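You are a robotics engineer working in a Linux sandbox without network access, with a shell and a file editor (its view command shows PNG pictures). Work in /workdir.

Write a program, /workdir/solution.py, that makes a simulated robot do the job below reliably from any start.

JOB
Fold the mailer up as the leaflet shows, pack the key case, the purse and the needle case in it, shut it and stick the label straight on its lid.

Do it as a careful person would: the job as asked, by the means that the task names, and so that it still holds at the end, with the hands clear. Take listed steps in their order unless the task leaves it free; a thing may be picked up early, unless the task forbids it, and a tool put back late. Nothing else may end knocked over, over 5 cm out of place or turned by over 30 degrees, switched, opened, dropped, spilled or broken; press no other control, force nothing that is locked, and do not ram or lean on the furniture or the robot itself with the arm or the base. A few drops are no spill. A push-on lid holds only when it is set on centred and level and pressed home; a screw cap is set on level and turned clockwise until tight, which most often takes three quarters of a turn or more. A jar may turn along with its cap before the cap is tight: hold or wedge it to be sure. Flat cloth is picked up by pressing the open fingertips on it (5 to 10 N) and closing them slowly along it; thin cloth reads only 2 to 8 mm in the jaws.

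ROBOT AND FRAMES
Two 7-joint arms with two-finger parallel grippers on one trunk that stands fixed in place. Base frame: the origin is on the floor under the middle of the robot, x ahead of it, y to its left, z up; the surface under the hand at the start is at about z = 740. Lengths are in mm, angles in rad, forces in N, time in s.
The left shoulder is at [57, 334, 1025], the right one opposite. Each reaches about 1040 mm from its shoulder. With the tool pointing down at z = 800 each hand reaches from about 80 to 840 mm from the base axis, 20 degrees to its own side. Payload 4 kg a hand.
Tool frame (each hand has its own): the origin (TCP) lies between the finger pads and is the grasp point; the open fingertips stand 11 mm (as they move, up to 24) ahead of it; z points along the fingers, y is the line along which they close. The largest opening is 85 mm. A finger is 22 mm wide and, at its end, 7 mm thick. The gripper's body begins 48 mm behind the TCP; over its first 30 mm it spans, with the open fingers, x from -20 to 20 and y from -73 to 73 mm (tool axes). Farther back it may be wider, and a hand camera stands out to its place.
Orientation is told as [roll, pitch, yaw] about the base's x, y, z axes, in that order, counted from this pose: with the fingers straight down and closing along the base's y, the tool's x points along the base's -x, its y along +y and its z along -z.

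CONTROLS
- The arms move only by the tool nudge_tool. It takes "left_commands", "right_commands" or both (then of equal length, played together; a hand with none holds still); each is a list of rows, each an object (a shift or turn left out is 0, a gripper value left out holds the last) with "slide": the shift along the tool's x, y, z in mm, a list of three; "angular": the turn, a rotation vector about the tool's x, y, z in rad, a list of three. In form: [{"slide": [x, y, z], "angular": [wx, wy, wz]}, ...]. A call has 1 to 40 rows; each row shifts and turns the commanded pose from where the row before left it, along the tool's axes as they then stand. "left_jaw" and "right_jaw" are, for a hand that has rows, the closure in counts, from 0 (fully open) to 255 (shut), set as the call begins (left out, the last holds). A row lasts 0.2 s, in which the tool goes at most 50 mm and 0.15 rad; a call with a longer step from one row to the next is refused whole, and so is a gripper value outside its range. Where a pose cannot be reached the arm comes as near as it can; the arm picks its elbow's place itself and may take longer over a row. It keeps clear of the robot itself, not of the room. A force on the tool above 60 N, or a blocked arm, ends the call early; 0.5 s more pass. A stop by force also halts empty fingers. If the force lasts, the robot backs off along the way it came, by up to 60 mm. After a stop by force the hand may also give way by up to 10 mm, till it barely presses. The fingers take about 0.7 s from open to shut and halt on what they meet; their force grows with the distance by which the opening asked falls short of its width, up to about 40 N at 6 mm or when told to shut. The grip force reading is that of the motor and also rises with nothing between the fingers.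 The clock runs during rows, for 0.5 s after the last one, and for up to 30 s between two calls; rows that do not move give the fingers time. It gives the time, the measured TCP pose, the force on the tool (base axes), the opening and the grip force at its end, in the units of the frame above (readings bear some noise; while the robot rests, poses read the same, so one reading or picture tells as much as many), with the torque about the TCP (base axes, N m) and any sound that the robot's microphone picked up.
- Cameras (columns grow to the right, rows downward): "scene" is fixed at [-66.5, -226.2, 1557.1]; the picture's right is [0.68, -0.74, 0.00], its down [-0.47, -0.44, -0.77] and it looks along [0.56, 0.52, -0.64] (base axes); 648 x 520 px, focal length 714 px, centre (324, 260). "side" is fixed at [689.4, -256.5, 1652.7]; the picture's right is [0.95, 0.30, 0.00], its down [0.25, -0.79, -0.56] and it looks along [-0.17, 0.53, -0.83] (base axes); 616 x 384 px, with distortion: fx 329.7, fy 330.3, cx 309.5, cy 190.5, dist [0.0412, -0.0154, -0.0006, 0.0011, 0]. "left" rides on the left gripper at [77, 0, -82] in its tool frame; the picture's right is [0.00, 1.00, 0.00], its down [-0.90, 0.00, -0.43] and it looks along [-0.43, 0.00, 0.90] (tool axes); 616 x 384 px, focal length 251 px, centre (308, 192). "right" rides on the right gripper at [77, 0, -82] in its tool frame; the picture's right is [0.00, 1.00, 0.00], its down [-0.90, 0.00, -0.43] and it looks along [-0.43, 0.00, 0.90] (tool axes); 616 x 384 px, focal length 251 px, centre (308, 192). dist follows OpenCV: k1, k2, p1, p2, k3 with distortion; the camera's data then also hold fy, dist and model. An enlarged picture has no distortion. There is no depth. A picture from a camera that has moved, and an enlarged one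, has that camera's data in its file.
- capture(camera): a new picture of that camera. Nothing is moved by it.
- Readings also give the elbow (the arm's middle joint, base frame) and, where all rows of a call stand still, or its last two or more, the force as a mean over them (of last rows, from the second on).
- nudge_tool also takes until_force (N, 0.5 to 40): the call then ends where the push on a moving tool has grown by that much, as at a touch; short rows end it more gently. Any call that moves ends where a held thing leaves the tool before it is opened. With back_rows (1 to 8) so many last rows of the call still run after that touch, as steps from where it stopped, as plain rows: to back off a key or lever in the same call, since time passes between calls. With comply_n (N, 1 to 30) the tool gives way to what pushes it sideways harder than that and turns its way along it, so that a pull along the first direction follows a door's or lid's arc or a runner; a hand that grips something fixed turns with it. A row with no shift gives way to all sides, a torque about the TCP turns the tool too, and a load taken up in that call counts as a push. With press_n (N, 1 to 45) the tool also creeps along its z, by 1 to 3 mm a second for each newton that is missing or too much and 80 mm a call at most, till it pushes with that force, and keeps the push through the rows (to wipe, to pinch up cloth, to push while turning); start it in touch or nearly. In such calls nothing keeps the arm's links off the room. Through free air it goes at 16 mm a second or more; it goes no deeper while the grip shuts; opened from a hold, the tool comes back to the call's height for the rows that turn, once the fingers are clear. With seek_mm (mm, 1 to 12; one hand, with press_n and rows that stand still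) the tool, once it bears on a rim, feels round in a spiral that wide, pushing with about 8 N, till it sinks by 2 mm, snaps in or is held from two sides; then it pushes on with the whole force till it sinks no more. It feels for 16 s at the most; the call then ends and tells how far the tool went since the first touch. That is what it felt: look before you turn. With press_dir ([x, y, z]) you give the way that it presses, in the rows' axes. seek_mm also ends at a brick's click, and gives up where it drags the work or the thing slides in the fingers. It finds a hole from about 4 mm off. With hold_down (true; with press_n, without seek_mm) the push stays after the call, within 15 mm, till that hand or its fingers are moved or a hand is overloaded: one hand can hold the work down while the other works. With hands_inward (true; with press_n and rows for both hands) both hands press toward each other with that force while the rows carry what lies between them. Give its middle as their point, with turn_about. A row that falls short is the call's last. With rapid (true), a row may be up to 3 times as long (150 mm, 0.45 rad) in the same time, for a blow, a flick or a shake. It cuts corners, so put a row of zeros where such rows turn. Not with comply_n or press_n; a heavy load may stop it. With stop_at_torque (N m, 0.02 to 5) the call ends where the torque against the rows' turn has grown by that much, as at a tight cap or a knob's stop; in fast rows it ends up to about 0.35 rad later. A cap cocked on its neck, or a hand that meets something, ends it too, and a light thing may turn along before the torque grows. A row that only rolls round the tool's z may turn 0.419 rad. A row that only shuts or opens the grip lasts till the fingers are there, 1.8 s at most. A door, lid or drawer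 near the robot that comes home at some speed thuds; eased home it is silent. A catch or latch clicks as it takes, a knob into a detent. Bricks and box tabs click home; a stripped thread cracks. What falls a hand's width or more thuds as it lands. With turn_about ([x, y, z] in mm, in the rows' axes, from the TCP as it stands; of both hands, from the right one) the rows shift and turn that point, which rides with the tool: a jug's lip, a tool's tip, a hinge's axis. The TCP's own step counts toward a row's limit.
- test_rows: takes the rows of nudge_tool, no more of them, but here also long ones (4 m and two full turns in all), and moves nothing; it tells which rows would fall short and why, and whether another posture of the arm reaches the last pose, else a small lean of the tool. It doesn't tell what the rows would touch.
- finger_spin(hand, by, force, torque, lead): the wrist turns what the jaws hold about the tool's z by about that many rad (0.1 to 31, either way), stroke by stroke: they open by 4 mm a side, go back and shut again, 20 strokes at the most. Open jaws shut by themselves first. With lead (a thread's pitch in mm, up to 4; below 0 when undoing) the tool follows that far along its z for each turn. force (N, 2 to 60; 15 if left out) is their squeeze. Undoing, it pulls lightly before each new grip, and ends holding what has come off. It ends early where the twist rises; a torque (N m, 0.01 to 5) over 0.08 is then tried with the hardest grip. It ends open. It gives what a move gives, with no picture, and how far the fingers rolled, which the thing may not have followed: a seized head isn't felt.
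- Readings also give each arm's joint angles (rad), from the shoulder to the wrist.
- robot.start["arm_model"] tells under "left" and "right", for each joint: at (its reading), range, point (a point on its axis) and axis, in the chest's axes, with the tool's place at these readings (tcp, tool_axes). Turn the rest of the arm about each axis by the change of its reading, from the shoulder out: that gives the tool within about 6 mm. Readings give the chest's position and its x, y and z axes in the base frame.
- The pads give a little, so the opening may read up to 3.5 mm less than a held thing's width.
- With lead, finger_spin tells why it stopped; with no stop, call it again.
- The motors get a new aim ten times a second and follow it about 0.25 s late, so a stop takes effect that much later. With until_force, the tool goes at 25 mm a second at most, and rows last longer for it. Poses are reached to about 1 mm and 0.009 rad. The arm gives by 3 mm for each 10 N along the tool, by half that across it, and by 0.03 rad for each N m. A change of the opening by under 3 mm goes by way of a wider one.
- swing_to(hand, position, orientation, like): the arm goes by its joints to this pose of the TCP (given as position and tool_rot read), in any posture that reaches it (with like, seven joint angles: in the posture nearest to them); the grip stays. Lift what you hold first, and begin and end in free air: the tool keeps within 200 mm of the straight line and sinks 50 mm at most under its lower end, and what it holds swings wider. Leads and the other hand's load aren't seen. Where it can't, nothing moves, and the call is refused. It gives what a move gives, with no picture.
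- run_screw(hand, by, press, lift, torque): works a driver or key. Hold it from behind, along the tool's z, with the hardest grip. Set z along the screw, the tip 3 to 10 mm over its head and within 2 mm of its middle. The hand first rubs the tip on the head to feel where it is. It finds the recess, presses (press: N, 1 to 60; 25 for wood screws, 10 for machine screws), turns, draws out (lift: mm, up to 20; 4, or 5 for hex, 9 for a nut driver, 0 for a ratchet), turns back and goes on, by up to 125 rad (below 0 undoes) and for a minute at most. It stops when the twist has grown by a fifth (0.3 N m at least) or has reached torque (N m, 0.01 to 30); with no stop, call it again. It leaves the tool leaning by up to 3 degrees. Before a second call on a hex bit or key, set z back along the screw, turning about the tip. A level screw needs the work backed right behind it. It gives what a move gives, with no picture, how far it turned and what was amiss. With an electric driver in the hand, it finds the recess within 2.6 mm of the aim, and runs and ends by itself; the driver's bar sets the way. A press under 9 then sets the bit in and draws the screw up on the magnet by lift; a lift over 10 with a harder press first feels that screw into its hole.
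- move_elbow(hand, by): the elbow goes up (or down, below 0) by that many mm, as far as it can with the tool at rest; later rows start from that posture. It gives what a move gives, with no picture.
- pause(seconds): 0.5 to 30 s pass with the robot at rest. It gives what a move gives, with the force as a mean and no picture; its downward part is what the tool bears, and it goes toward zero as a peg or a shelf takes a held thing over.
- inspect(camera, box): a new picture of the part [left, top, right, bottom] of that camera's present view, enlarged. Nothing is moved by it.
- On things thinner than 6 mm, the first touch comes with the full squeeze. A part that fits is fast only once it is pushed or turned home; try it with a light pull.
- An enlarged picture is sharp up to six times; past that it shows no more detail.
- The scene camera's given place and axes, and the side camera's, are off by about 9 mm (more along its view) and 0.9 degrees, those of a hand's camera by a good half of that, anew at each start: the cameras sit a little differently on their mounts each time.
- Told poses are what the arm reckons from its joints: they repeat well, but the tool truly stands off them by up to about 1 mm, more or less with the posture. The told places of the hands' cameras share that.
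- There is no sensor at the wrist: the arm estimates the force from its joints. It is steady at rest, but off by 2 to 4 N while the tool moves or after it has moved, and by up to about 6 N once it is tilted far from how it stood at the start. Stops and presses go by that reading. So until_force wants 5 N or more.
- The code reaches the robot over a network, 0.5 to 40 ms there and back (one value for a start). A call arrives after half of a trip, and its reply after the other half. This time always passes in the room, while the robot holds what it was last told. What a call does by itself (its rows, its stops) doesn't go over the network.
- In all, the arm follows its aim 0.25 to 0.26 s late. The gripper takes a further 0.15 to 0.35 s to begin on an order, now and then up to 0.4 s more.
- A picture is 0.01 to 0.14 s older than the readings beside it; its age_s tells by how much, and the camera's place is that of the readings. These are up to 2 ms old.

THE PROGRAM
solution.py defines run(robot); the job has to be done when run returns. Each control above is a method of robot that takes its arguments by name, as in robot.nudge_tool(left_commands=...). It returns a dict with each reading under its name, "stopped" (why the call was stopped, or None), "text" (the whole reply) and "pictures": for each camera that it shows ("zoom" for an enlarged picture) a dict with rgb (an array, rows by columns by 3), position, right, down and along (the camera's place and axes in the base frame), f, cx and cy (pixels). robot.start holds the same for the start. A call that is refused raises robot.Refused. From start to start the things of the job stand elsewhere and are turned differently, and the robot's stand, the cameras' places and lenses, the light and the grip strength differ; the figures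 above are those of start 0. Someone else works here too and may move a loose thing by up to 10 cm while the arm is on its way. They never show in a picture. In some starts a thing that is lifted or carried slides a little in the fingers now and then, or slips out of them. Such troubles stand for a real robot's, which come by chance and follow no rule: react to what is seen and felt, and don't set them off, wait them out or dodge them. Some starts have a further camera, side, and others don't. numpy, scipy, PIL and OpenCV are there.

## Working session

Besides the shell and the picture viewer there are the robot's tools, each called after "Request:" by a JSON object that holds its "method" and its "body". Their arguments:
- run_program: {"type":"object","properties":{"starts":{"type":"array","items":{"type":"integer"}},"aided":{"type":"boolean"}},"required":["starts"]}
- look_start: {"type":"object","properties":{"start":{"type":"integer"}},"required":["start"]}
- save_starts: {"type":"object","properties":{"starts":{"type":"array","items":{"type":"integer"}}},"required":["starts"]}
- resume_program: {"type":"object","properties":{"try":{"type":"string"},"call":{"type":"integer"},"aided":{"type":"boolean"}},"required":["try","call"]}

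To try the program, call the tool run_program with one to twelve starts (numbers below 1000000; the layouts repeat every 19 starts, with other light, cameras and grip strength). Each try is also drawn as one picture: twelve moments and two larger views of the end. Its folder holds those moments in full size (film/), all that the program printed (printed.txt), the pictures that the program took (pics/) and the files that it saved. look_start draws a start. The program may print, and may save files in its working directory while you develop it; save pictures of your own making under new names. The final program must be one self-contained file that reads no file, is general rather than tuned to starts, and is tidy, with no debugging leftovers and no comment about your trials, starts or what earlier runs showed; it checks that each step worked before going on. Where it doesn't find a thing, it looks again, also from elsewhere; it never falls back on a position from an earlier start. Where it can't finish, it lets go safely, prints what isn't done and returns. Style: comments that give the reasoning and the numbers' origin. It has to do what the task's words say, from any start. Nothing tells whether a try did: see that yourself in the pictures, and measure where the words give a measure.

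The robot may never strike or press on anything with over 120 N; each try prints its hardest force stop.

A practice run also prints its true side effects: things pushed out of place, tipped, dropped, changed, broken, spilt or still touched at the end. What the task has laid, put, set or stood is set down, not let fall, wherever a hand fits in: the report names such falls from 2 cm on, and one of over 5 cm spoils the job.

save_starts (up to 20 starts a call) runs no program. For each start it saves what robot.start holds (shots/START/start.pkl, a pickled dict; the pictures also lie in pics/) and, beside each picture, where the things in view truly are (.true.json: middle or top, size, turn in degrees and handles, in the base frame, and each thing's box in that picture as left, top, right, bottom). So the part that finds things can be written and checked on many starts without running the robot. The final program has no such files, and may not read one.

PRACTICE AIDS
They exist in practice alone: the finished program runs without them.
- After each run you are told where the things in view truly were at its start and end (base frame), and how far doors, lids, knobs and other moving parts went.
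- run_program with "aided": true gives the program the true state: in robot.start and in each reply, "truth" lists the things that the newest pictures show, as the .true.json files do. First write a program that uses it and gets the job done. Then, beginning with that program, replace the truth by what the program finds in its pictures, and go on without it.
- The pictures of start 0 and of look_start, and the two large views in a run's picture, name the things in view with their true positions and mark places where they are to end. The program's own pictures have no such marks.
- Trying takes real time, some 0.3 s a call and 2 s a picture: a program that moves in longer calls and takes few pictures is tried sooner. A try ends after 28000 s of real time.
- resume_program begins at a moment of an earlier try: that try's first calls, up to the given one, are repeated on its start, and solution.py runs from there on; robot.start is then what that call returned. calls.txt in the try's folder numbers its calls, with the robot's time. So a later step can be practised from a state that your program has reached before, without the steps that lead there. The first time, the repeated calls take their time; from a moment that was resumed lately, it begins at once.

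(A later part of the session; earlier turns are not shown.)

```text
truly, at the start (base frame, mm): mailer middle [564.0, 178.0, 741.0], turned -68.0 degrees; key case middle [430.0, 544.0, 748.0], turned 174.0 degrees; mailer inside top [568.0, 180.0, 743.0], turned -68.0 degrees; purse middle [567.0, 504.0, 749.0], turned 142.0 degrees; needle case middle [713.0, 596.0, 748.0], turned 39.0 degrees; label middle [788.0, -24.0, 815.0], turned -117.0 degrees; mailer right front ear middle [521.0, 29.0, 742.0], turned to 0.0 degrees (shut 90.0, open 0.0); mailer front wall middle [475.0, 143.0, 742.0], turned to 0.0 degrees (shut 90.0, open 0.0); mailer left inner wall middle [487.0, 372.0, 741.0], turned to 0.0 degrees (shut 90.0, open 0.0); mailer left front ear middle [431.0, 257.0, 742.0], turned to -0.0 degrees (shut 90.0, open 0.0); mailer right outer wall middle [613.0, 55.0, 742.0], turned to 0.0 degrees (shut 90.0, open 0.0); mailer right wall top middle [627.0, 20.0, 742.0], turned to 0.0 degrees (shut 90.0, open 0.0); mailer left wall top middle [501.0, 337.0, 741.0], turned to 0.0 degrees (shut 90.0, open 0.0); mailer right inner wall middle [641.0, -15.0, 742.0], turned to 0.0 degrees (shut 90.0, open 0.0); top frame middle [465.0, -255.0, 761.0], turned -90.0 degrees; mailer left outer wall middle [515.0, 302.0, 741.0], turned to -0.0 degrees (shut 90.0, open 0.0)
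truly, at the end (base frame, mm): mailer middle [604.0, 236.0, 741.0], turned -93.0 degrees; key case middle [597.0, 234.0, 751.0], turned -2.0 degrees; purse middle [599.0, 234.0, 769.0], turned 178.0 degrees; needle case middle [611.0, 232.0, 786.0], turned -2.0 degrees; label middle [604.0, 215.0, 810.0], turned -93.0 degrees; mailer right wall top middle [598.0, 141.0, 810.0], turned to 93.8 degrees (shut 90.0, open 0.0); mailer left wall top middle [609.0, 331.0, 810.0], turned to 91.2 degrees (shut 90.0, open 0.0); mailer right front ear middle [562.0, 143.0, 777.0], turned to 89.5 degrees (shut 90.0, open 0.0); mailer right lid wing middle [599.0, 148.0, 782.0], turned to 88.1 degrees (shut 90.0, open 0.0); mailer right outer wall middle [598.0, 138.0, 776.0], turned to 89.6 degrees (shut 90.0, open 0.0); mailer right inner wall middle [598.0, 144.0, 776.0], turned to 86.5 degrees (shut 90.0, open 0.0); mailer left front ear middle [573.0, 333.0, 777.0], turned to 89.5 degrees (shut 90.0, open 0.0); mailer left lid wing middle [610.0, 324.0, 782.0], turned to 88.1 degrees (shut 90.0, open 0.0); mailer left outer wall middle [609.0, 334.0, 776.0], turned to 89.6 degrees (shut 90.0, open 0.0); mailer left inner wall middle [609.0, 328.0, 776.0], turned to 89.2 degrees (shut 90.0, open 0.0); mailer right back ear middle [631.0, 139.0, 774.0], turned to 89.6 degrees (shut 90.0, open 0.0)
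truly, parts that move: mailer right front ear turns from 90 (shut) to 0 (open) degrees: 0 at the start, -17.8 to 149.9 on the way, 89.5 at the end; mailer front wall turns from 90 (shut) to 0 (open) degrees: 0 at the start, 0 to 142.9 on the way, 85.7 at the end; mailer left inner wall turns from 90 (shut) to 0 (open) degrees: 0 at the start, 0 to 139.1 on the way, 89.2 at the end; mailer left front ear turns from 90 (shut) to 0 (open) degrees: -0 at the start, -17.8 to 151.6 on the way, 89.5 at the end; mailer right outer wall turns from 90 (shut) to 0 (open) degrees: 0 at the start, -0.1 to 90.5 on the way, 89.6 at the end; mailer right wall top turns from 90 (shut) to 0 (open) degrees: 0 at the start, -0.4 to 94.3 on the way, 93.8 at the end; mailer left wall top turns from 90 (shut) to 0 (open) degrees: 0 at the start, -0.4 to 94 on the way, 91.2 at the end; mailer right inner wall turns from 90 (shut) to 0 (open) degrees: 0 at the start, 0 to 140.2 on the way, 86.5 at the end
The mailer is folded, packed, shut and labelled.

start 128: the program ran to its end; ended at 1042 s after 580 calls; force stops 0; side effects: none; picture: runs/095_start128/film.png
truly, at the start (base frame, mm): mailer middle [477.0, 252.0, 741.0], turned -118.0 degrees; key case middle [366.0, 452.0, 748.0], turned 36.0 degrees; mailer inside top [481.0, 250.0, 743.0], turned -118.0 degrees; purse middle [617.0, 588.0, 749.0], turned -35.0 degrees; needle case middle [513.0, 540.0, 748.0], turned -33.0 degrees; label middle [602.0, -50.0, 815.0], turned -90.0 degrees; mailer right inner wall middle [380.0, 68.0, 741.0], turned to 0.0 degrees (shut 90.0, open 0.0); mailer right wall top middle [398.0, 101.0, 741.0], turned to 0.0 degrees (shut 90.0, open 0.0); mailer right outer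 wall middle [415.0, 134.0, 741.0], turned to 0.0 degrees (shut 90.0, open 0.0); mailer left front ear middle [450.0, 405.0, 741.0], turned to -0.0 degrees (shut 90.0, open 0.0); mailer right front ear middle [336.0, 188.0, 741.0], turned to -0.0 degrees (shut 90.0, open 0.0); mailer left inner wall middle [574.0, 437.0, 741.0], turned to 0.0 degrees (shut 90.0, open 0.0); mailer right back ear middle [504.0, 100.0, 741.0], turned to 0.0 degrees (shut 90.0, open 0.0); mailer left wall top middle [556.0, 404.0, 741.0], turned to 0.0 degrees (shut 90.0, open 0.0); mailer left outer wall middle [539.0, 370.0, 741.0], turned to 0.0 degrees (shut 90.0, open 0.0); mailer right lid wing middle [594.0, 64.0, 741.0], turned to 0.0 degrees (shut 90.0, open 0.0)
truly, at the end (base frame, mm): mailer middle [603.0, 236.0, 741.0], turned -91.0 degrees; key case middle [601.0, 234.0, 751.0], turned -1.0 degrees; mailer inside top [607.0, 236.0, 743.0], turned -91.0 degrees; purse middle [604.0, 234.0, 769.0], turned -3.0 degrees; needle case middle [609.0, 237.0, 786.0], turned -1.0 degrees; label middle [607.0, 213.0, 810.0], turned -91.0 degrees; mailer right wall top middle [601.0, 141.0, 810.0], turned to 91.2 degrees (shut 90.0, open 0.0); mailer left wall top middle [605.0, 331.0, 810.0], turned to 90.6 degrees (shut 90.0, open 0.0); mailer right front ear middle [564.0, 142.0, 777.0], turned to 89.5 degrees (shut 90.0, open 0.0); mailer right lid wing middle [602.0, 148.0, 782.0], turned to 88.4 degrees (shut 90.0, open 0.0); mailer right outer wall middle [601.0, 138.0, 776.0], turned to 89.6 degrees (shut 90.0, open 0.0); mailer right inner wall middle [601.0, 144.0, 776.0], turned to 88.9 degrees (shut 90.0, open 0.0); mailer left front ear middle [568.0, 332.0, 777.0],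 turned to 89.5 degrees (shut 90.0, open 0.0); mailer left lid wing middle [606.0, 324.0, 782.0], turned to 88.1 degrees (shut 90.0, open 0.0); mailer left outer wall middle [605.0, 335.0, 776.0], turned to 89.6 degrees (shut 90.0, open 0.0); mailer left inner wall middle [605.0, 328.0, 776.0], turned to 89.8 degrees (shut 90.0, open 0.0)
truly, parts that move: mailer right inner wall turns from 90 (shut) to 0 (open) degrees: 0 at the start, 0 to 135.3 on the way, 88.9 at the end; mailer right wall top turns from 90 (shut) to 0 (open) degrees: 0 at the start, -0.7 to 92.5 on the way, 91.2 at the end; mailer right outer wall turns from 90 (shut) to 0 (open) degrees: 0 at the start, -0.1 to 91.3 on the way, 89.6 at the end; mailer left front ear turns from 90 (shut) to 0 (open) degrees: -0 at the start, -16.3 to 146 on the way, 89.5 at the end; mailer right front ear turns from 90 (shut) to 0 (open) degrees: -0 at the start, -16.3 to 145.8 on the way, 89.5 at the end; mailer left inner wall turns from 90 (shut) to 0 (open) degrees: 0 at the start, 0 to 137.6 on the way, 89.8 at the end; mailer right back ear turns from 90 (shut) to 0 (open) degrees: 0 at the start, -24.1 to 152.3 on the way, 89.6 at the end; mailer left wall top turns from 90 (shut) to 0 (open) degrees: 0 at the start, -1.1 to 92.9 on the way, 90.6 at the end
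The mailer is folded, packed, shut and labelled.

start 129: the program ran to its end; ended at 1090 s after 611 calls; force stops 0; side effects: none; picture: runs/095_start129/film.png
truly, at the start (base frame, mm): mailer middle [600.0, 301.0, 741.0], turned -117.0 degrees; key case middle [540.0, 553.0, 748.0], turned -113.0 degrees; mailer inside top [603.0, 300.0, 743.0], turned -117.0 degrees; purse middle [680.0, 652.0, 749.0], turned 77.0 degrees; needle case middle [791.0, 423.0, 748.0], turned -6.0 degrees; label middle [757.0, -6.0, 815.0], turned -103.0 degrees; mailer left front ear middle [570.0, 453.0, 741.0], turned to -0.0 degrees (shut 90.0, open 0.0); mailer right inner wall middle [506.0, 116.0, 741.0], turned to 0.0 degrees (shut 90.0, open 0.0); mailer right wall top middle [523.0, 149.0, 741.0], turned to 0.0 degrees (shut 90.0, open 0.0); mailer left inner wall middle [694.0, 487.0, 741.0], turned to 0.0 degrees (shut 90.0, open 0.0); mailer left wall top middle [677.0, 454.0, 741.0], turned to 0.0 degrees (shut 90.0, open 0.0); lid middle [80.0, 650.0, 1093.0], turned 0.0 degrees; mailer right front ear middle [460.0, 235.0, 741.0], turned to -0.0 degrees (shut 90.0, open 0.0); mailer right outer wall middle [540.0, 183.0, 741.0], turned to 0.0 degrees (shut 90.0, open 0.0); mailer left outer wall middle [660.0, 420.0, 741.0], turned to 0.0 degrees (shut 90.0, open 0.0); mailer front wall middle [514.0, 344.0, 741.0], turned to 0.0 degrees (shut 90.0, open 0.0)
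truly, at the end (base frame, mm): mailer middle [607.0, 238.0, 741.0], turned -93.0 degrees; key case middle [598.0, 238.0, 751.0], turned 177.0 degrees; purse middle [605.0, 237.0, 769.0], turned -3.0 degrees; needle case middle [612.0, 242.0, 786.0], turned -3.0 degrees; label middle [607.0, 217.0, 810.0], turned -92.0 degrees; mailer right wall top middle [602.0, 143.0, 810.0], turned to 90.8 degrees (shut 90.0, open 0.0); mailer left wall top middle [612.0, 334.0, 811.0], turned to 90.2 degrees (shut 90.0, open 0.0); mailer right front ear middle [565.0, 145.0, 777.0], turned to 89.5 degrees (shut 90.0, open 0.0); mailer right lid wing middle [604.0, 151.0, 782.0], turned to 88.4 degrees (shut 90.0, open 0.0); mailer right outer wall middle [602.0, 140.0, 776.0], turned to 89.6 degrees (shut 90.0, open 0.0); mailer right inner wall middle [602.0, 147.0, 776.0], turned to 89.3 degrees (shut 90.0, open 0.0); mailer left front ear middle [575.0, 335.0, 777.0], turned to 89.5 degrees (shut 90.0, open 0.0); mailer left lid wing middle [613.0, 326.0, 782.0], turned to 89.0 degrees (shut 90.0, open 0.0); mailer left outer wall middle [612.0, 337.0, 776.0], turned to 89.6 degrees (shut 90.0, open 0.0); mailer left inner wall middle [612.0, 330.0, 777.0], turned to 89.4 degrees (shut 90.0, open 0.0); mailer right back ear middle [636.0, 142.0, 774.0], turned to 89.6 degrees (shut 90.0, open 0.0)
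truly, parts that move: mailer left front ear turns from 90 (shut) to 0 (open) degrees: -0 at the start, -17.5 to 148.5 on the way, 89.5 at the end; mailer right inner wall turns from 90 (shut) to 0 (open) degrees: 0 at the start, 0 to 135.9 on the way, 89.3 at the end; mailer right wall top turns from 90 (shut) to 0 (open) degrees: 0 at the start, -1 to 92 on the way, 90.8 at the end; mailer left inner wall turns from 90 (shut) to 0 (open) degrees: 0 at the start, 0 to 135.3 on the way, 89.4 at the end; mailer left wall top turns from 90 (shut) to 0 (open) degrees: 0 at the start, -0.6 to 91.8 on the way, 90.2 at the end; mailer right front ear turns from 90 (shut) to 0 (open) degrees: -0 at the start, -17.5 to 147.6 on the way, 89.5 at the end; mailer right outer wall turns from 90 (shut) to 0 (open) degrees: 0 at the start, -0.1 to 90.6 on the way, 89.6 at the end; mailer left outer wall turns from 90 (shut) to 0 (open) degrees: 0 at the start, 0 to 90.4 on the way, 89.6 at the end
The mailer is folded, packed, shut and labelled.

start 130: the program ran to its end; ended at 1079 s after 596 calls; force stops 0; side effects: none; picture: runs/095_start130/film.png
truly, at the start (base frame, mm): mailer middle [610.0, 221.0, 741.0], turned -86.0 degrees; key case middle [655.0, 575.0, 748.0], turned 21.0 degrees; mailer inside top [614.0, 221.0, 743.0], turned -86.0 degrees; purse middle [731.0, 476.0, 749.0], turned 156.0 degrees; needle case middle [458.0, 527.0, 748.0], turned 121.0 degrees; label middle [769.0, -1.0, 815.0], turned -91.0 degrees; mailer left inner wall middle [595.0, 428.0, 741.0], turned to 0.0 degrees (shut 90.0, open 0.0); mailer left wall top middle [597.0, 391.0, 741.0], turned to 0.0 degrees (shut 90.0, open 0.0); mailer left front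 ear middle [507.0, 336.0, 741.0], turned to -0.0 degrees (shut 90.0, open 0.0); mailer left outer wall middle [600.0, 354.0, 741.0], turned to 0.0 degrees (shut 90.0, open 0.0); mailer right front ear middle [525.0, 92.0, 741.0], turned to -0.0 degrees (shut 90.0, open 0.0); mailer left back ear middle [695.0, 350.0, 741.0], turned to 0.0 degrees (shut 90.0, open 0.0); mailer right inner wall middle [626.0, 13.0, 741.0], turned to 0.0 degrees (shut 90.0, open 0.0); mailer right wall top middle [623.0, 51.0, 741.0], turned to 0.0 degrees (shut 90.0, open 0.0); mailer front wall middle [515.0, 214.0, 741.0], turned to 0.0 degrees (shut 90.0, open 0.0); mailer right outer wall middle [620.0, 88.0, 741.0], turned to 0.0 degrees (shut 90.0, open 0.0)
truly, at the end (base frame, mm): mailer middle [603.0, 235.0, 741.0], turned -92.0 degrees; key case middle [602.0, 234.0, 751.0], turned -2.0 degrees; purse middle [604.0, 234.0, 769.0], turned 180.0 degrees; needle case middle [605.0, 233.0, 786.0], turned -2.0 degrees; label middle [601.0, 211.0, 810.0], turned -92.0 degrees; mailer right wall top middle [600.0, 140.0, 810.0], turned to 91.0 degrees (shut 90.0, open 0.0); mailer left wall top middle [607.0, 330.0, 810.0], turned to 90.9 degrees (shut 90.0, open 0.0); mailer right front ear middle [564.0, 141.0, 777.0], turned to 89.5 degrees (shut 90.0, open 0.0); mailer right lid wing middle [601.0, 147.0, 782.0], turned to 88.2 degrees (shut 90.0, open 0.0); mailer right outer wall middle [600.0, 137.0, 776.0], turned to 89.6 degrees (shut 90.0, open 0.0); mailer right inner wall middle [600.0, 143.0, 776.0], turned to 89.4 degrees (shut 90.0, open 0.0); mailer left front ear middle [570.0, 331.0, 777.0], turned to 89.5 degrees (shut 90.0, open 0.0); mailer left lid wing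 middle [608.0, 323.0, 782.0], turned to 88.1 degrees (shut 90.0, open 0.0); mailer left outer wall middle [607.0, 333.0, 776.0], turned to 89.6 degrees (shut 90.0, open 0.0); mailer left inner wall middle [607.0, 327.0, 776.0], turned to 89.5 degrees (shut 90.0, open 0.0); mailer lid middle [604.0, 235.0, 808.0], turned to 91.3 degrees (shut 90.0, open 0.0)
truly, parts that move: mailer left inner wall turns from 90 (shut) to 0 (open) degrees: 0 at the start, 0 to 136.5 on the way, 89.5 at the end; mailer left wall top turns from 90 (shut) to 0 (open) degrees: 0 at the start, -0.4 to 94.1 on the way, 90.9 at the end; mailer left front ear turns from 90 (shut) to 0 (open) degrees: -0 at the start, -20.5 to 147.8 on the way, 89.5 at the end; mailer left outer wall turns from 90 (shut) to 0 (open) degrees: 0 at the start, 0 to 90.4 on the way, 89.6 at the end; mailer right front ear turns from 90 (shut) to 0 (open) degrees: -0 at the start, -20.5 to 148.7 on the way, 89.5 at the end; mailer left back ear turns from 90 (shut) to 0 (open) degrees: 0 at the start, -25.2 to 145.7 on the way, 89.6 at the end; mailer right inner wall turns from 90 (shut) to 0 (open) degrees: 0 at the start, 0 to 139.4 on the way, 89.4 at the end; mailer right wall top turns from 90 (shut) to 0 (open) degrees: 0 at the start, -0.6 to 92.6 on the way, 91 at the end
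The mailer is folded, packed, shut and labelled.

start 131: the program ran to its end; ended at 990 s after 549 calls; force stops 0; side effects: none; picture: runs/095_start131/film.png
truly, at the start (base frame, mm): mailer middle [446.0, 377.0, 741.0], turned -64.0 degrees; key case middle [597.0, 661.0, 748.0], turned 165.0 degrees; mailer inside top [450.0, 378.0, 743.0], turned -64.0 degrees; purse middle [318.0, 679.0, 749.0], turned -95.0 degrees; needle case middle [421.0, 746.0, 748.0], turned 82.0 degrees; label middle [606.0, 61.0, 815.0], turned -65.0 degrees; leather gusset middle [543.0, -103.0, 805.0], turned -90.0 degrees; mailer right front ear middle [415.0, 225.0, 741.0], turned to -0.0 degrees (shut 90.0, open 0.0); pocket wall middle [484.0, -155.0, 805.0], turned -90.0 degrees; top frame middle [365.0, -155.0, 761.0], turned -90.0 degrees; frame rest middle [365.0, -155.0, 748.0], turned -90.0 degrees; mailer right inner wall middle [538.0, 190.0, 741.0], turned to 0.0 degrees (shut 90.0, open 0.0); mailer left back ear middle [477.0, 528.0, 741.0], turned to 0.0 degrees (shut 90.0, open 0.0); mailer right wall top middle [522.0, 223.0, 741.0], turned to 0.0 degrees (shut 90.0, open 0.0); mailer left inner wall middle [354.0, 563.0, 741.0], turned to 0.0 degrees (shut 90.0, open 0.0); mailer left wall top middle [371.0, 530.0, 741.0], turned to 0.0 degrees (shut 90.0, open 0.0)
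truly, at the end (base frame, mm): mailer middle [603.0, 296.0, 741.0], turned -93.0 degrees; key case middle [602.0, 296.0, 751.0], turned 177.0 degrees; mailer inside top [607.0, 296.0, 743.0], turned -93.0 degrees; purse middle [604.0, 293.0, 769.0], turned -8.0 degrees; needle case middle [607.0, 293.0, 786.0], turned -4.0 degrees; label middle [605.0, 275.0, 810.0], turned -93.0 degrees; mailer right wall top middle [598.0, 201.0, 810.0], turned to 92.4 degrees (shut 90.0, open 0.0); mailer left wall top middle [609.0, 391.0, 810.0], turned to 91.2 degrees (shut 90.0, open 0.0); mailer right front ear middle [561.0, 204.0, 777.0], turned to 89.5 degrees (shut 90.0, open 0.0); mailer right lid wing middle [600.0, 209.0, 782.0], turned to 88.1 degrees (shut 90.0, open 0.0); mailer right outer wall middle [597.0, 198.0, 776.0], turned to 89.6 degrees (shut 90.0, open 0.0); mailer right inner wall middle [598.0, 205.0, 776.0], turned to 87.9 degrees (shut 90.0, open 0.0); mailer left front ear middle [573.0, 393.0, 777.0], turned to 89.5 degrees (shut 90.0, open 0.0); mailer left lid wing middle [610.0, 384.0, 782.0], turned to 88.1 degrees (shut 90.0, open 0.0); mailer left outer wall middle [609.0, 395.0, 776.0], turned to 89.6 degrees (shut 90.0, open 0.0); mailer front wall middle [539.0, 300.0, 776.0], turned to 85.9 degrees (shut 90.0, open 0.0)
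truly, parts that move: mailer right front ear turns from 90 (shut) to 0 (open) degrees: -0 at the start, -21.6 to 147.2 on the way, 89.5 at the end; mailer right inner wall turns from 90 (shut) to 0 (open) degrees: 0 at the start, 0 to 139.7 on the way, 87.9 at the end; mailer left back ear turns from 90 (shut) to 0 (open) degrees: 0 at the start, -22.5 to 148 on the way, 89.6 at the end; mailer right wall top turns from 90 (shut) to 0 (open) degrees: 0 at the start, -0.6 to 94 on the way, 92.4 at the end; mailer left inner wall turns from 90 (shut) to 0 (open) degrees: 0 at the start, 0 to 138.8 on the way, 89.2 at the end; mailer left wall top turns from 90 (shut) to 0 (open) degrees: 0 at the start, -0.8 to 94.1 on the way, 91.2 at the end; mailer left outer wall turns from 90 (shut) to 0 (open) degrees: 0 at the start, 0 to 90.4 on the way, 89.6 at the end; mailer left lid wing turns from 90 (shut) to 0 (open) degrees: 0 at the start, 0 to 96.3 on the way, 88.1 at the end
The mailer is folded, packed, shut and labelled.

start 132: the program ran to its end; ended at 1001 s after 553 calls; force stops 0; side effects: none; picture: runs/095_start132/film.png
truly, at the start (base frame, mm): mailer middle [487.0, 353.0, 741.0], turned -93.0 degrees; key case middle [362.0, 752.0, 748.0], turned -42.0 degrees; mailer inside top [491.0, 353.0, 743.0], turned -93.0 degrees; purse middle [603.0, 557.0, 749.0], turned 39.0 degrees; needle case middle [481.0, 749.0, 748.0], turned -126.0 degrees; label middle [641.0, 30.0, 815.0], turned -69.0 degrees; mailer left inner wall middle [497.0, 561.0, 741.0], turned to 0.0 degrees (shut 90.0, open 0.0); mailer left wall top middle [495.0, 524.0, 741.0], turned to 0.0 degrees (shut 90.0, open 0.0); mailer left outer wall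 middle [493.0, 486.0, 741.0], turned to 0.0 degrees (shut 90.0, open 0.0); mailer left front ear middle [398.0, 480.0, 741.0], turned to -0.0 degrees (shut 90.0, open 0.0); top frame middle [415.0, -155.0, 761.0], turned -90.0 degrees; pocket wall middle [534.0, -155.0, 805.0], turned -90.0 degrees; mailer left back ear middle [587.0, 471.0, 741.0], turned to 0.0 degrees (shut 90.0, open 0.0); mailer right inner wall middle [476.0, 146.0, 741.0], turned to 0.0 degrees (shut 90.0, open 0.0); frame rest middle [415.0, -155.0, 748.0], turned -90.0 degrees; leather gusset middle [593.0, -103.0, 805.0], turned -90.0 degrees
truly, at the end (base frame, mm): mailer middle [605.0, 252.0, 741.0], turned -92.0 degrees; key case middle [607.0, 249.0, 751.0], turned 179.0 degrees; purse middle [607.0, 249.0, 769.0], turned -2.0 degrees; needle case middle [606.0, 249.0, 786.0], turned 178.0 degrees; label middle [605.0, 231.0, 810.0], turned -92.0 degrees; mailer right wall top middle [601.0, 157.0, 810.0], turned to 92.4 degrees (shut 90.0, open 0.0); mailer right front ear middle [564.0, 158.0, 777.0], turned to 89.5 degrees (shut 90.0, open 0.0); mailer left wall top middle [608.0, 347.0, 810.0], turned to 91.8 degrees (shut 90.0, open 0.0); mailer right lid wing middle [603.0, 164.0, 782.0], turned to 88.5 degrees (shut 90.0, open 0.0); mailer right outer wall middle [601.0, 153.0, 776.0], turned to 89.6 degrees (shut 90.0, open 0.0); mailer right inner wall middle [601.0, 160.0, 776.0], turned to 87.6 degrees (shut 90.0, open 0.0); mailer front wall middle [540.0, 254.0, 776.0], turned to 85.1 degrees (shut 90.0, open 0.0); mailer tuck flap middle [546.0, 254.0, 775.0], turned to 88.1 degrees (shut 90.0, open 0.0); mailer lid middle [605.0, 252.0, 808.0], turned to 91.4 degrees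 (shut 90.0, open 0.0); mailer left front ear middle [571.0, 348.0, 777.0], turned to 89.5 degrees (shut 90.0, open 0.0); mailer left lid wing middle [609.0, 339.0, 782.0], turned to 89.1 degrees (shut 90.0, open 0.0)
truly, parts that move: mailer left inner wall turns from 90 (shut) to 0 (open) degrees: 0 at the start, 0 to 109.4 on the way, 87.6 at the end; mailer left wall top turns from 90 (shut) to 0 (open) degrees: 0 at the start, -0.5 to 93.2 on the way, 91.8 at the end; mailer left outer wall turns from 90 (shut) to 0 (open) degrees: 0 at the start, 0 to 90.4 on the way, 89.6 at the end; mailer left front ear turns from 90 (shut) to 0 (open) degrees: -0 at the start, -16.8 to 150.3 on the way, 89.5 at the end; mailer left back ear turns from 90 (shut) to 0 (open) degrees: 0 at the start, -25.4 to 141.6 on the way, 89.6 at the end; mailer right inner wall turns from 90 (shut) to 0 (open) degrees: 0 at the start, 0 to 136.9 on the way, 87.6 at the end; mailer right wall top turns from 90 (shut) to 0 (open) degrees: 0 at the start, -0.5 to 93.7 on the way, 92.4 at the end; mailer back wall turns from 90 (shut) to 0 (open) degrees: -0 at the start, -0.1 to 146.9 on the way, 90.8 at the end
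The mailer is folded, packed, shut and labelled.

start 133: the program ran to its end; ended at 949 s after 516 calls; force stops 1, the hardest at 60 N; side effects: none; picture: runs/095_start133/film.png
truly, at the start (base frame, mm): mailer middle [414.0, 255.0, 741.0], turned -94.0 degrees; key case middle [347.0, 651.0, 748.0], turned -139.0 degrees; mailer inside top [418.0, 254.0, 743.0], turned -94.0 degrees; purse middle [629.0, 473.0, 749.0], turned 101.0 degrees; needle case middle [630.0, 591.0, 748.0], turned -43.0 degrees; label middle [679.0, -31.0, 815.0], turned -53.0 degrees; mailer right wall top middle [403.0, 84.0, 741.0], turned to 0.0 degrees (shut 90.0, open 0.0); mailer right inner wall middle [401.0, 47.0, 741.0], turned to 0.0 degrees (shut 90.0, open 0.0); mailer right outer wall middle [405.0, 122.0, 741.0], turned to 0.0 degrees (shut 90.0, open 0.0); mailer right front ear middle [312.0, 138.0, 741.0], turned to -0.0 degrees (shut 90.0, open 0.0); mailer left inner wall middle [427.0, 462.0, 741.0], turned to 0.0 degrees (shut 90.0, open 0.0); mailer right back ear middle [501.0, 126.0, 741.0], turned to 0.0 degrees (shut 90.0, open 0.0); mailer left wall top middle [424.0, 425.0, 741.0], turned to 0.0 degrees (shut 90.0, open 0.0); mailer front wall middle [318.0, 261.0, 741.0], turned to 0.0 degrees (shut 90.0, open 0.0); mailer left outer wall middle [422.0, 387.0, 741.0], turned to 0.0 degrees (shut 90.0, open 0.0); mailer back wall middle [510.0, 249.0, 741.0], turned to -0.0 degrees (shut 90.0, open 0.0)
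truly, at the end (base frame, mm): mailer middle [500.0, 132.0, 741.0], turned -105.0 degrees; key case middle [508.0, 130.0, 751.0], turned 165.0 degrees; mailer inside top [504.0, 131.0, 743.0], turned -105.0 degrees; purse middle [511.0, 130.0, 769.0], turned -15.0 degrees; needle case middle [514.0, 131.0, 786.0], turned -15.0 degrees; label middle [679.0, -31.0, 815.0], turned -53.0 degrees; mailer right lid wing middle [541.0, 3.0, 870.0], turned to -1.3 degrees (shut 90.0, open 0.0); mailer left lid wing middle [577.0, 216.0, 872.0], turned to 56.4 degrees (shut 90.0, open 0.0); mailer right wall top middle [475.0, 40.0, 811.0], turned to 89.3 degrees (shut 90.0, open 0.0); leather gusset middle [543.0, -203.0, 805.0], turned -90.0 degrees; mailer tuck flap middle [574.0, 111.0, 960.0], turned to 8.8 degrees (shut 90.0, open 0.0); pocket wall middle [484.0, -255.0, 805.0], turned -90.0 degrees; mailer right outer wall middle [474.0, 37.0, 776.0], turned to 89.6 degrees (shut 90.0, open 0.0); mailer right front ear middle [439.0, 50.0, 777.0], turned to 89.5 degrees (shut 90.0, open 0.0); mailer right inner wall middle [476.0, 44.0, 777.0], turned to 90.1 degrees (shut 90.0, open 0.0); mailer right back ear middle [510.0, 30.0, 777.0], turned to 89.5 degrees (shut 90.0, open 0.0)
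truly, parts that move: mailer right wall top turns from 90 (shut) to 0 (open) degrees: 0 at the start, -0.6 to 91.4 on the way, 89.3 at the end; mailer right inner wall turns from 90 (shut) to 0 (open) degrees: 0 at the start, -0.1 to 138.8 on the way, 90.1 at the end; mailer right outer wall turns from 90 (shut) to 0 (open) degrees: 0 at the start, -0.1 to 90.5 on the way, 89.6 at the end; mailer right front ear turns from 90 (shut) to 0 (open) degrees: -0 at the start, -14.7 to 148.3 on the way, 89.5 at the end; mailer left inner wall turns from 90 (shut) to 0 (open) degrees: 0 at the start, 0 to 110.4 on the way, 89.1 at the end; mailer right back ear turns from 90 (shut) to 0 (open) degrees: 0 at the start, -25.5 to 151.9 on the way, 89.5 at the end; mailer left wall top turns from 90 (shut) to 0 (open) degrees: 0 at the start, -0.6 to 92.7 on the way, 90.3 at the end; mailer front wall turns from 90 (shut) to 0 (open) degrees: 0 at the start, 0 to 142.1 on the way, 84.7 at the end
Stopped: a wing was not caught. Not done: turn the wings in; shut the lid; stick the label on.

start 134: the program ran to its end; ended at 1096 s after 601 calls; force stops 0; side effects: none; picture: runs/095_start134/film.png
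truly, at the start (base frame, mm): mailer middle [412.0, 205.0, 741.0], turned -101.0 degrees; key case middle [422.0, 538.0, 748.0], turned 44.0 degrees; mailer inside top [416.0, 204.0, 743.0], turned -101.0 degrees; purse middle [554.0, 427.0, 749.0], turned -57.0 degrees; needle case middle [652.0, 480.0, 748.0], turned 51.0 degrees; label middle [719.0, -3.0, 815.0], turned -98.0 degrees; mailer left inner wall middle [452.0, 409.0, 741.0], turned to 0.0 degrees (shut 90.0, open 0.0); mailer right inner wall middle [372.0, 1.0, 741.0], turned to 0.0 degrees (shut 90.0, open 0.0); mailer right wall top middle [380.0, 37.0, 741.0], turned to 0.0 degrees (shut 90.0, open 0.0); mailer right outer wall middle [387.0, 75.0, 741.0], turned to 0.0 degrees (shut 90.0, open 0.0); mailer left wall top middle [445.0, 373.0, 741.0], turned to 0.0 degrees (shut 90.0, open 0.0); mailer right front ear middle [296.0, 103.0, 741.0], turned to -0.0 degrees (shut 90.0, open 0.0); mailer right back ear middle [482.0, 67.0, 741.0], turned to 0.0 degrees (shut 90.0, open 0.0); mailer left outer wall middle [438.0, 336.0, 741.0], turned to 0.0 degrees (shut 90.0, open 0.0); mailer left front ear middle [343.0, 344.0, 741.0], turned to -0.0 degrees (shut 90.0, open 0.0); mailer left back ear middle [529.0, 307.0, 741.0], turned to 0.0 degrees (shut 90.0, open 0.0)
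truly, at the end (base frame, mm): mailer middle [604.0, 234.0, 741.0], turned -94.0 degrees; key case middle [598.0, 235.0, 751.0], turned 177.0 degrees; mailer inside top [608.0, 234.0, 743.0], turned -94.0 degrees; purse middle [598.0, 233.0, 769.0], turned 177.0 degrees; needle case middle [605.0, 232.0, 786.0], turned -3.0 degrees; label middle [605.0, 213.0, 810.0], turned -93.0 degrees; mailer right wall top middle [598.0, 139.0, 810.0], turned to 92.9 degrees (shut 90.0, open 0.0); mailer left wall top middle [610.0, 329.0, 810.0], turned to 91.0 degrees (shut 90.0, open 0.0); mailer right front ear middle [561.0, 142.0, 777.0], turned to 89.5 degrees (shut 90.0, open 0.0); mailer right lid wing middle [600.0, 147.0, 782.0], turned to 88.6 degrees (shut 90.0, open 0.0); mailer right outer wall middle [598.0, 136.0, 776.0], turned to 89.6 degrees (shut 90.0, open 0.0); mailer right inner wall middle [598.0, 143.0, 776.0], turned to 87.0 degrees (shut 90.0, open 0.0); mailer left front ear middle [573.0, 331.0, 777.0], turned to 89.5 degrees (shut 90.0, open 0.0); mailer left lid wing middle [610.0, 322.0, 782.0], turned to 88.5 degrees (shut 90.0, open 0.0); mailer left outer wall middle [610.0, 333.0, 776.0], turned to 89.6 degrees (shut 90.0, open 0.0); mailer left inner wall middle [610.0, 326.0, 776.0], turned to 89.0 degrees (shut 90.0, open 0.0)
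truly, parts that move: mailer left inner wall turns from 90 (shut) to 0 (open) degrees: 0 at the start, 0 to 137.2 on the way, 89 at the end; mailer right inner wall turns from 90 (shut) to 0 (open) degrees: 0 at the start, 0 to 134.7 on the way, 87 at the end; mailer right wall top turns from 90 (shut) to 0 (open) degrees: 0 at the start, -0.8 to 94.3 on the way, 92.9 at the end; mailer right outer wall turns from 90 (shut) to 0 (open) degrees: 0 at the start, -0.1 to 90.7 on the way, 89.6 at the end; mailer left wall top turns from 90 (shut) to 0 (open) degrees: 0 at the start, -0.4 to 94 on the way, 91 at the end; mailer right front ear turns from 90 (shut) to 0 (open) degrees: -0 at the start, -14.1 to 146.9 on the way, 89.5 at the end; mailer right back ear turns from 90 (shut) to 0 (open) degrees: 0 at the start, -22.3 to 152.1 on the way, 89.6 at the end; mailer left outer wall turns from 90 (shut) to 0 (open) degrees: 0 at the start, -0.1 to 90.4 on the way, 89.6 at the end
The mailer is folded, packed, shut and labelled.

start 135: the program ran to its end; ended at 1069 s after 578 calls; force stops 0; side effects: none; picture: runs/095_start135/film.png
truly, at the start (base frame, mm): mailer middle [451.0, 257.0, 741.0], turned -97.0 degrees; key case middle [398.0, 598.0, 748.0], turned -158.0 degrees; mailer inside top [455.0, 256.0, 743.0], turned -97.0 degrees; purse middle [427.0, 734.0, 749.0], turned -160.0 degrees; needle case middle [673.0, 538.0, 748.0], turned -25.0 degrees; label middle [777.0, 87.0, 815.0], turned -72.0 degrees; mailer left front ear middle [371.0, 390.0, 741.0], turned to -0.0 degrees (shut 90.0, open 0.0); mailer left inner wall middle [475.0, 464.0, 741.0], turned to 0.0 degrees (shut 90.0, open 0.0); mailer left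 wall top middle [471.0, 427.0, 741.0], turned to 0.0 degrees (shut 90.0, open 0.0); mailer left outer wall middle [466.0, 389.0, 741.0], turned to 0.0 degrees (shut 90.0, open 0.0); mailer front wall middle [356.0, 268.0, 741.0], turned to 0.0 degrees (shut 90.0, open 0.0); mailer right inner wall middle [426.0, 50.0, 741.0], turned to 0.0 degrees (shut 90.0, open 0.0); mailer left back ear middle [559.0, 367.0, 741.0], turned to 0.0 degrees (shut 90.0, open 0.0); mailer right wall top middle [430.0, 87.0, 741.0], turned to 0.0 degrees (shut 90.0, open 0.0); mailer right outer wall middle [435.0, 125.0, 741.0], turned to 0.0 degrees (shut 90.0, open 0.0); mailer right front ear middle [342.0, 147.0, 741.0], turned to -0.0 degrees (shut 90.0, open 0.0)
truly, at the end (base frame, mm): mailer middle [604.0, 236.0, 741.0], turned -93.0 degrees; key case middle [602.0, 236.0, 751.0], turned 177.0 degrees; mailer inside top [608.0, 236.0, 743.0], turned -93.0 degrees; purse middle [604.0, 235.0, 769.0], turned 179.0 degrees; needle case middle [612.0, 235.0, 786.0], turned -2.0 degrees; label middle [606.0, 215.0, 810.0], turned -93.0 degrees; mailer right wall top middle [600.0, 141.0, 810.0], turned to 92.9 degrees (shut 90.0, open 0.0); mailer left wall top middle [609.0, 331.0, 810.0], turned to 91.8 degrees (shut 90.0, open 0.0); mailer right front ear middle [563.0, 143.0, 777.0], turned to 89.5 degrees (shut 90.0, open 0.0); mailer right lid wing middle [601.0, 148.0, 782.0], turned to 89.0 degrees (shut 90.0, open 0.0); mailer right outer wall middle [600.0, 137.0, 776.0], turned to 89.6 degrees (shut 90.0, open 0.0); mailer right inner wall middle [600.0, 145.0, 776.0], turned to 86.6 degrees (shut 90.0, open 0.0); mailer left front ear middle [573.0, 333.0, 777.0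], turned to 89.5 degrees (shut 90.0, open 0.0); mailer left lid wing middle [610.0, 323.0, 782.0], turned to 89.1 degrees (shut 90.0, open 0.0); mailer left outer wall middle [609.0, 334.0, 776.0], turned to 89.6 degrees (shut 90.0, open 0.0); mailer left inner wall middle [609.0, 327.0, 776.0], turned to 87.7 degrees (shut 90.0, open 0.0)
truly, parts that move: mailer left front ear turns from 90 (shut) to 0 (open) degrees: -0 at the start, -16.4 to 149.3 on the way, 89.5 at the end; mailer left inner wall turns from 90 (shut) to 0 (open) degrees: 0 at the start, 0 to 139 on the way, 87.7 at the end; mailer left wall top turns from 90 (shut) to 0 (open) degrees: 0 at the start, -0.9 to 94 on the way, 91.8 at the end; mailer left outer wall turns from 90 (shut) to 0 (open) degrees: 0 at the start, -0.1 to 90.4 on the way, 89.6 at the end; mailer front wall turns from 90 (shut) to 0 (open) degrees: 0 at the start, 0 to 142.4 on the way, 85.3 at the end; mailer right inner wall turns from 90 (shut) to 0 (open) degrees: 0 at the start, 0 to 137 on the way, 86.6 at the end; mailer left back ear turns from 90 (shut) to 0 (open) degrees: 0 at the start, -27.8 to 141.5 on the way, 89.6 at the end; mailer right wall top turns from 90 (shut) to 0 (open) degrees: 0 at the start, -0.9 to 94.3 on the way, 92.9 at the end
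The mailer is folded, packed, shut and labelled.
```

```bash
cd /workdir; ls runs | tail -15; ls runs/095_start133; cat runs/095_start133/printed.txt; diff <(cat src/*.py) solution.py | head
```

```text
092_start118
093_start118
094_start118
095_start124
095_start125
095_start126
095_start127
095_start128
095_start129
095_start130
095_start131
095_start132
095_start133
095_start134
095_start135
calls.txt
film
film.png
pics
printed.txt
solution.py
Stopped: a wing was not caught. Not done: turn the wings in; shut the lid; stick the label on.
```

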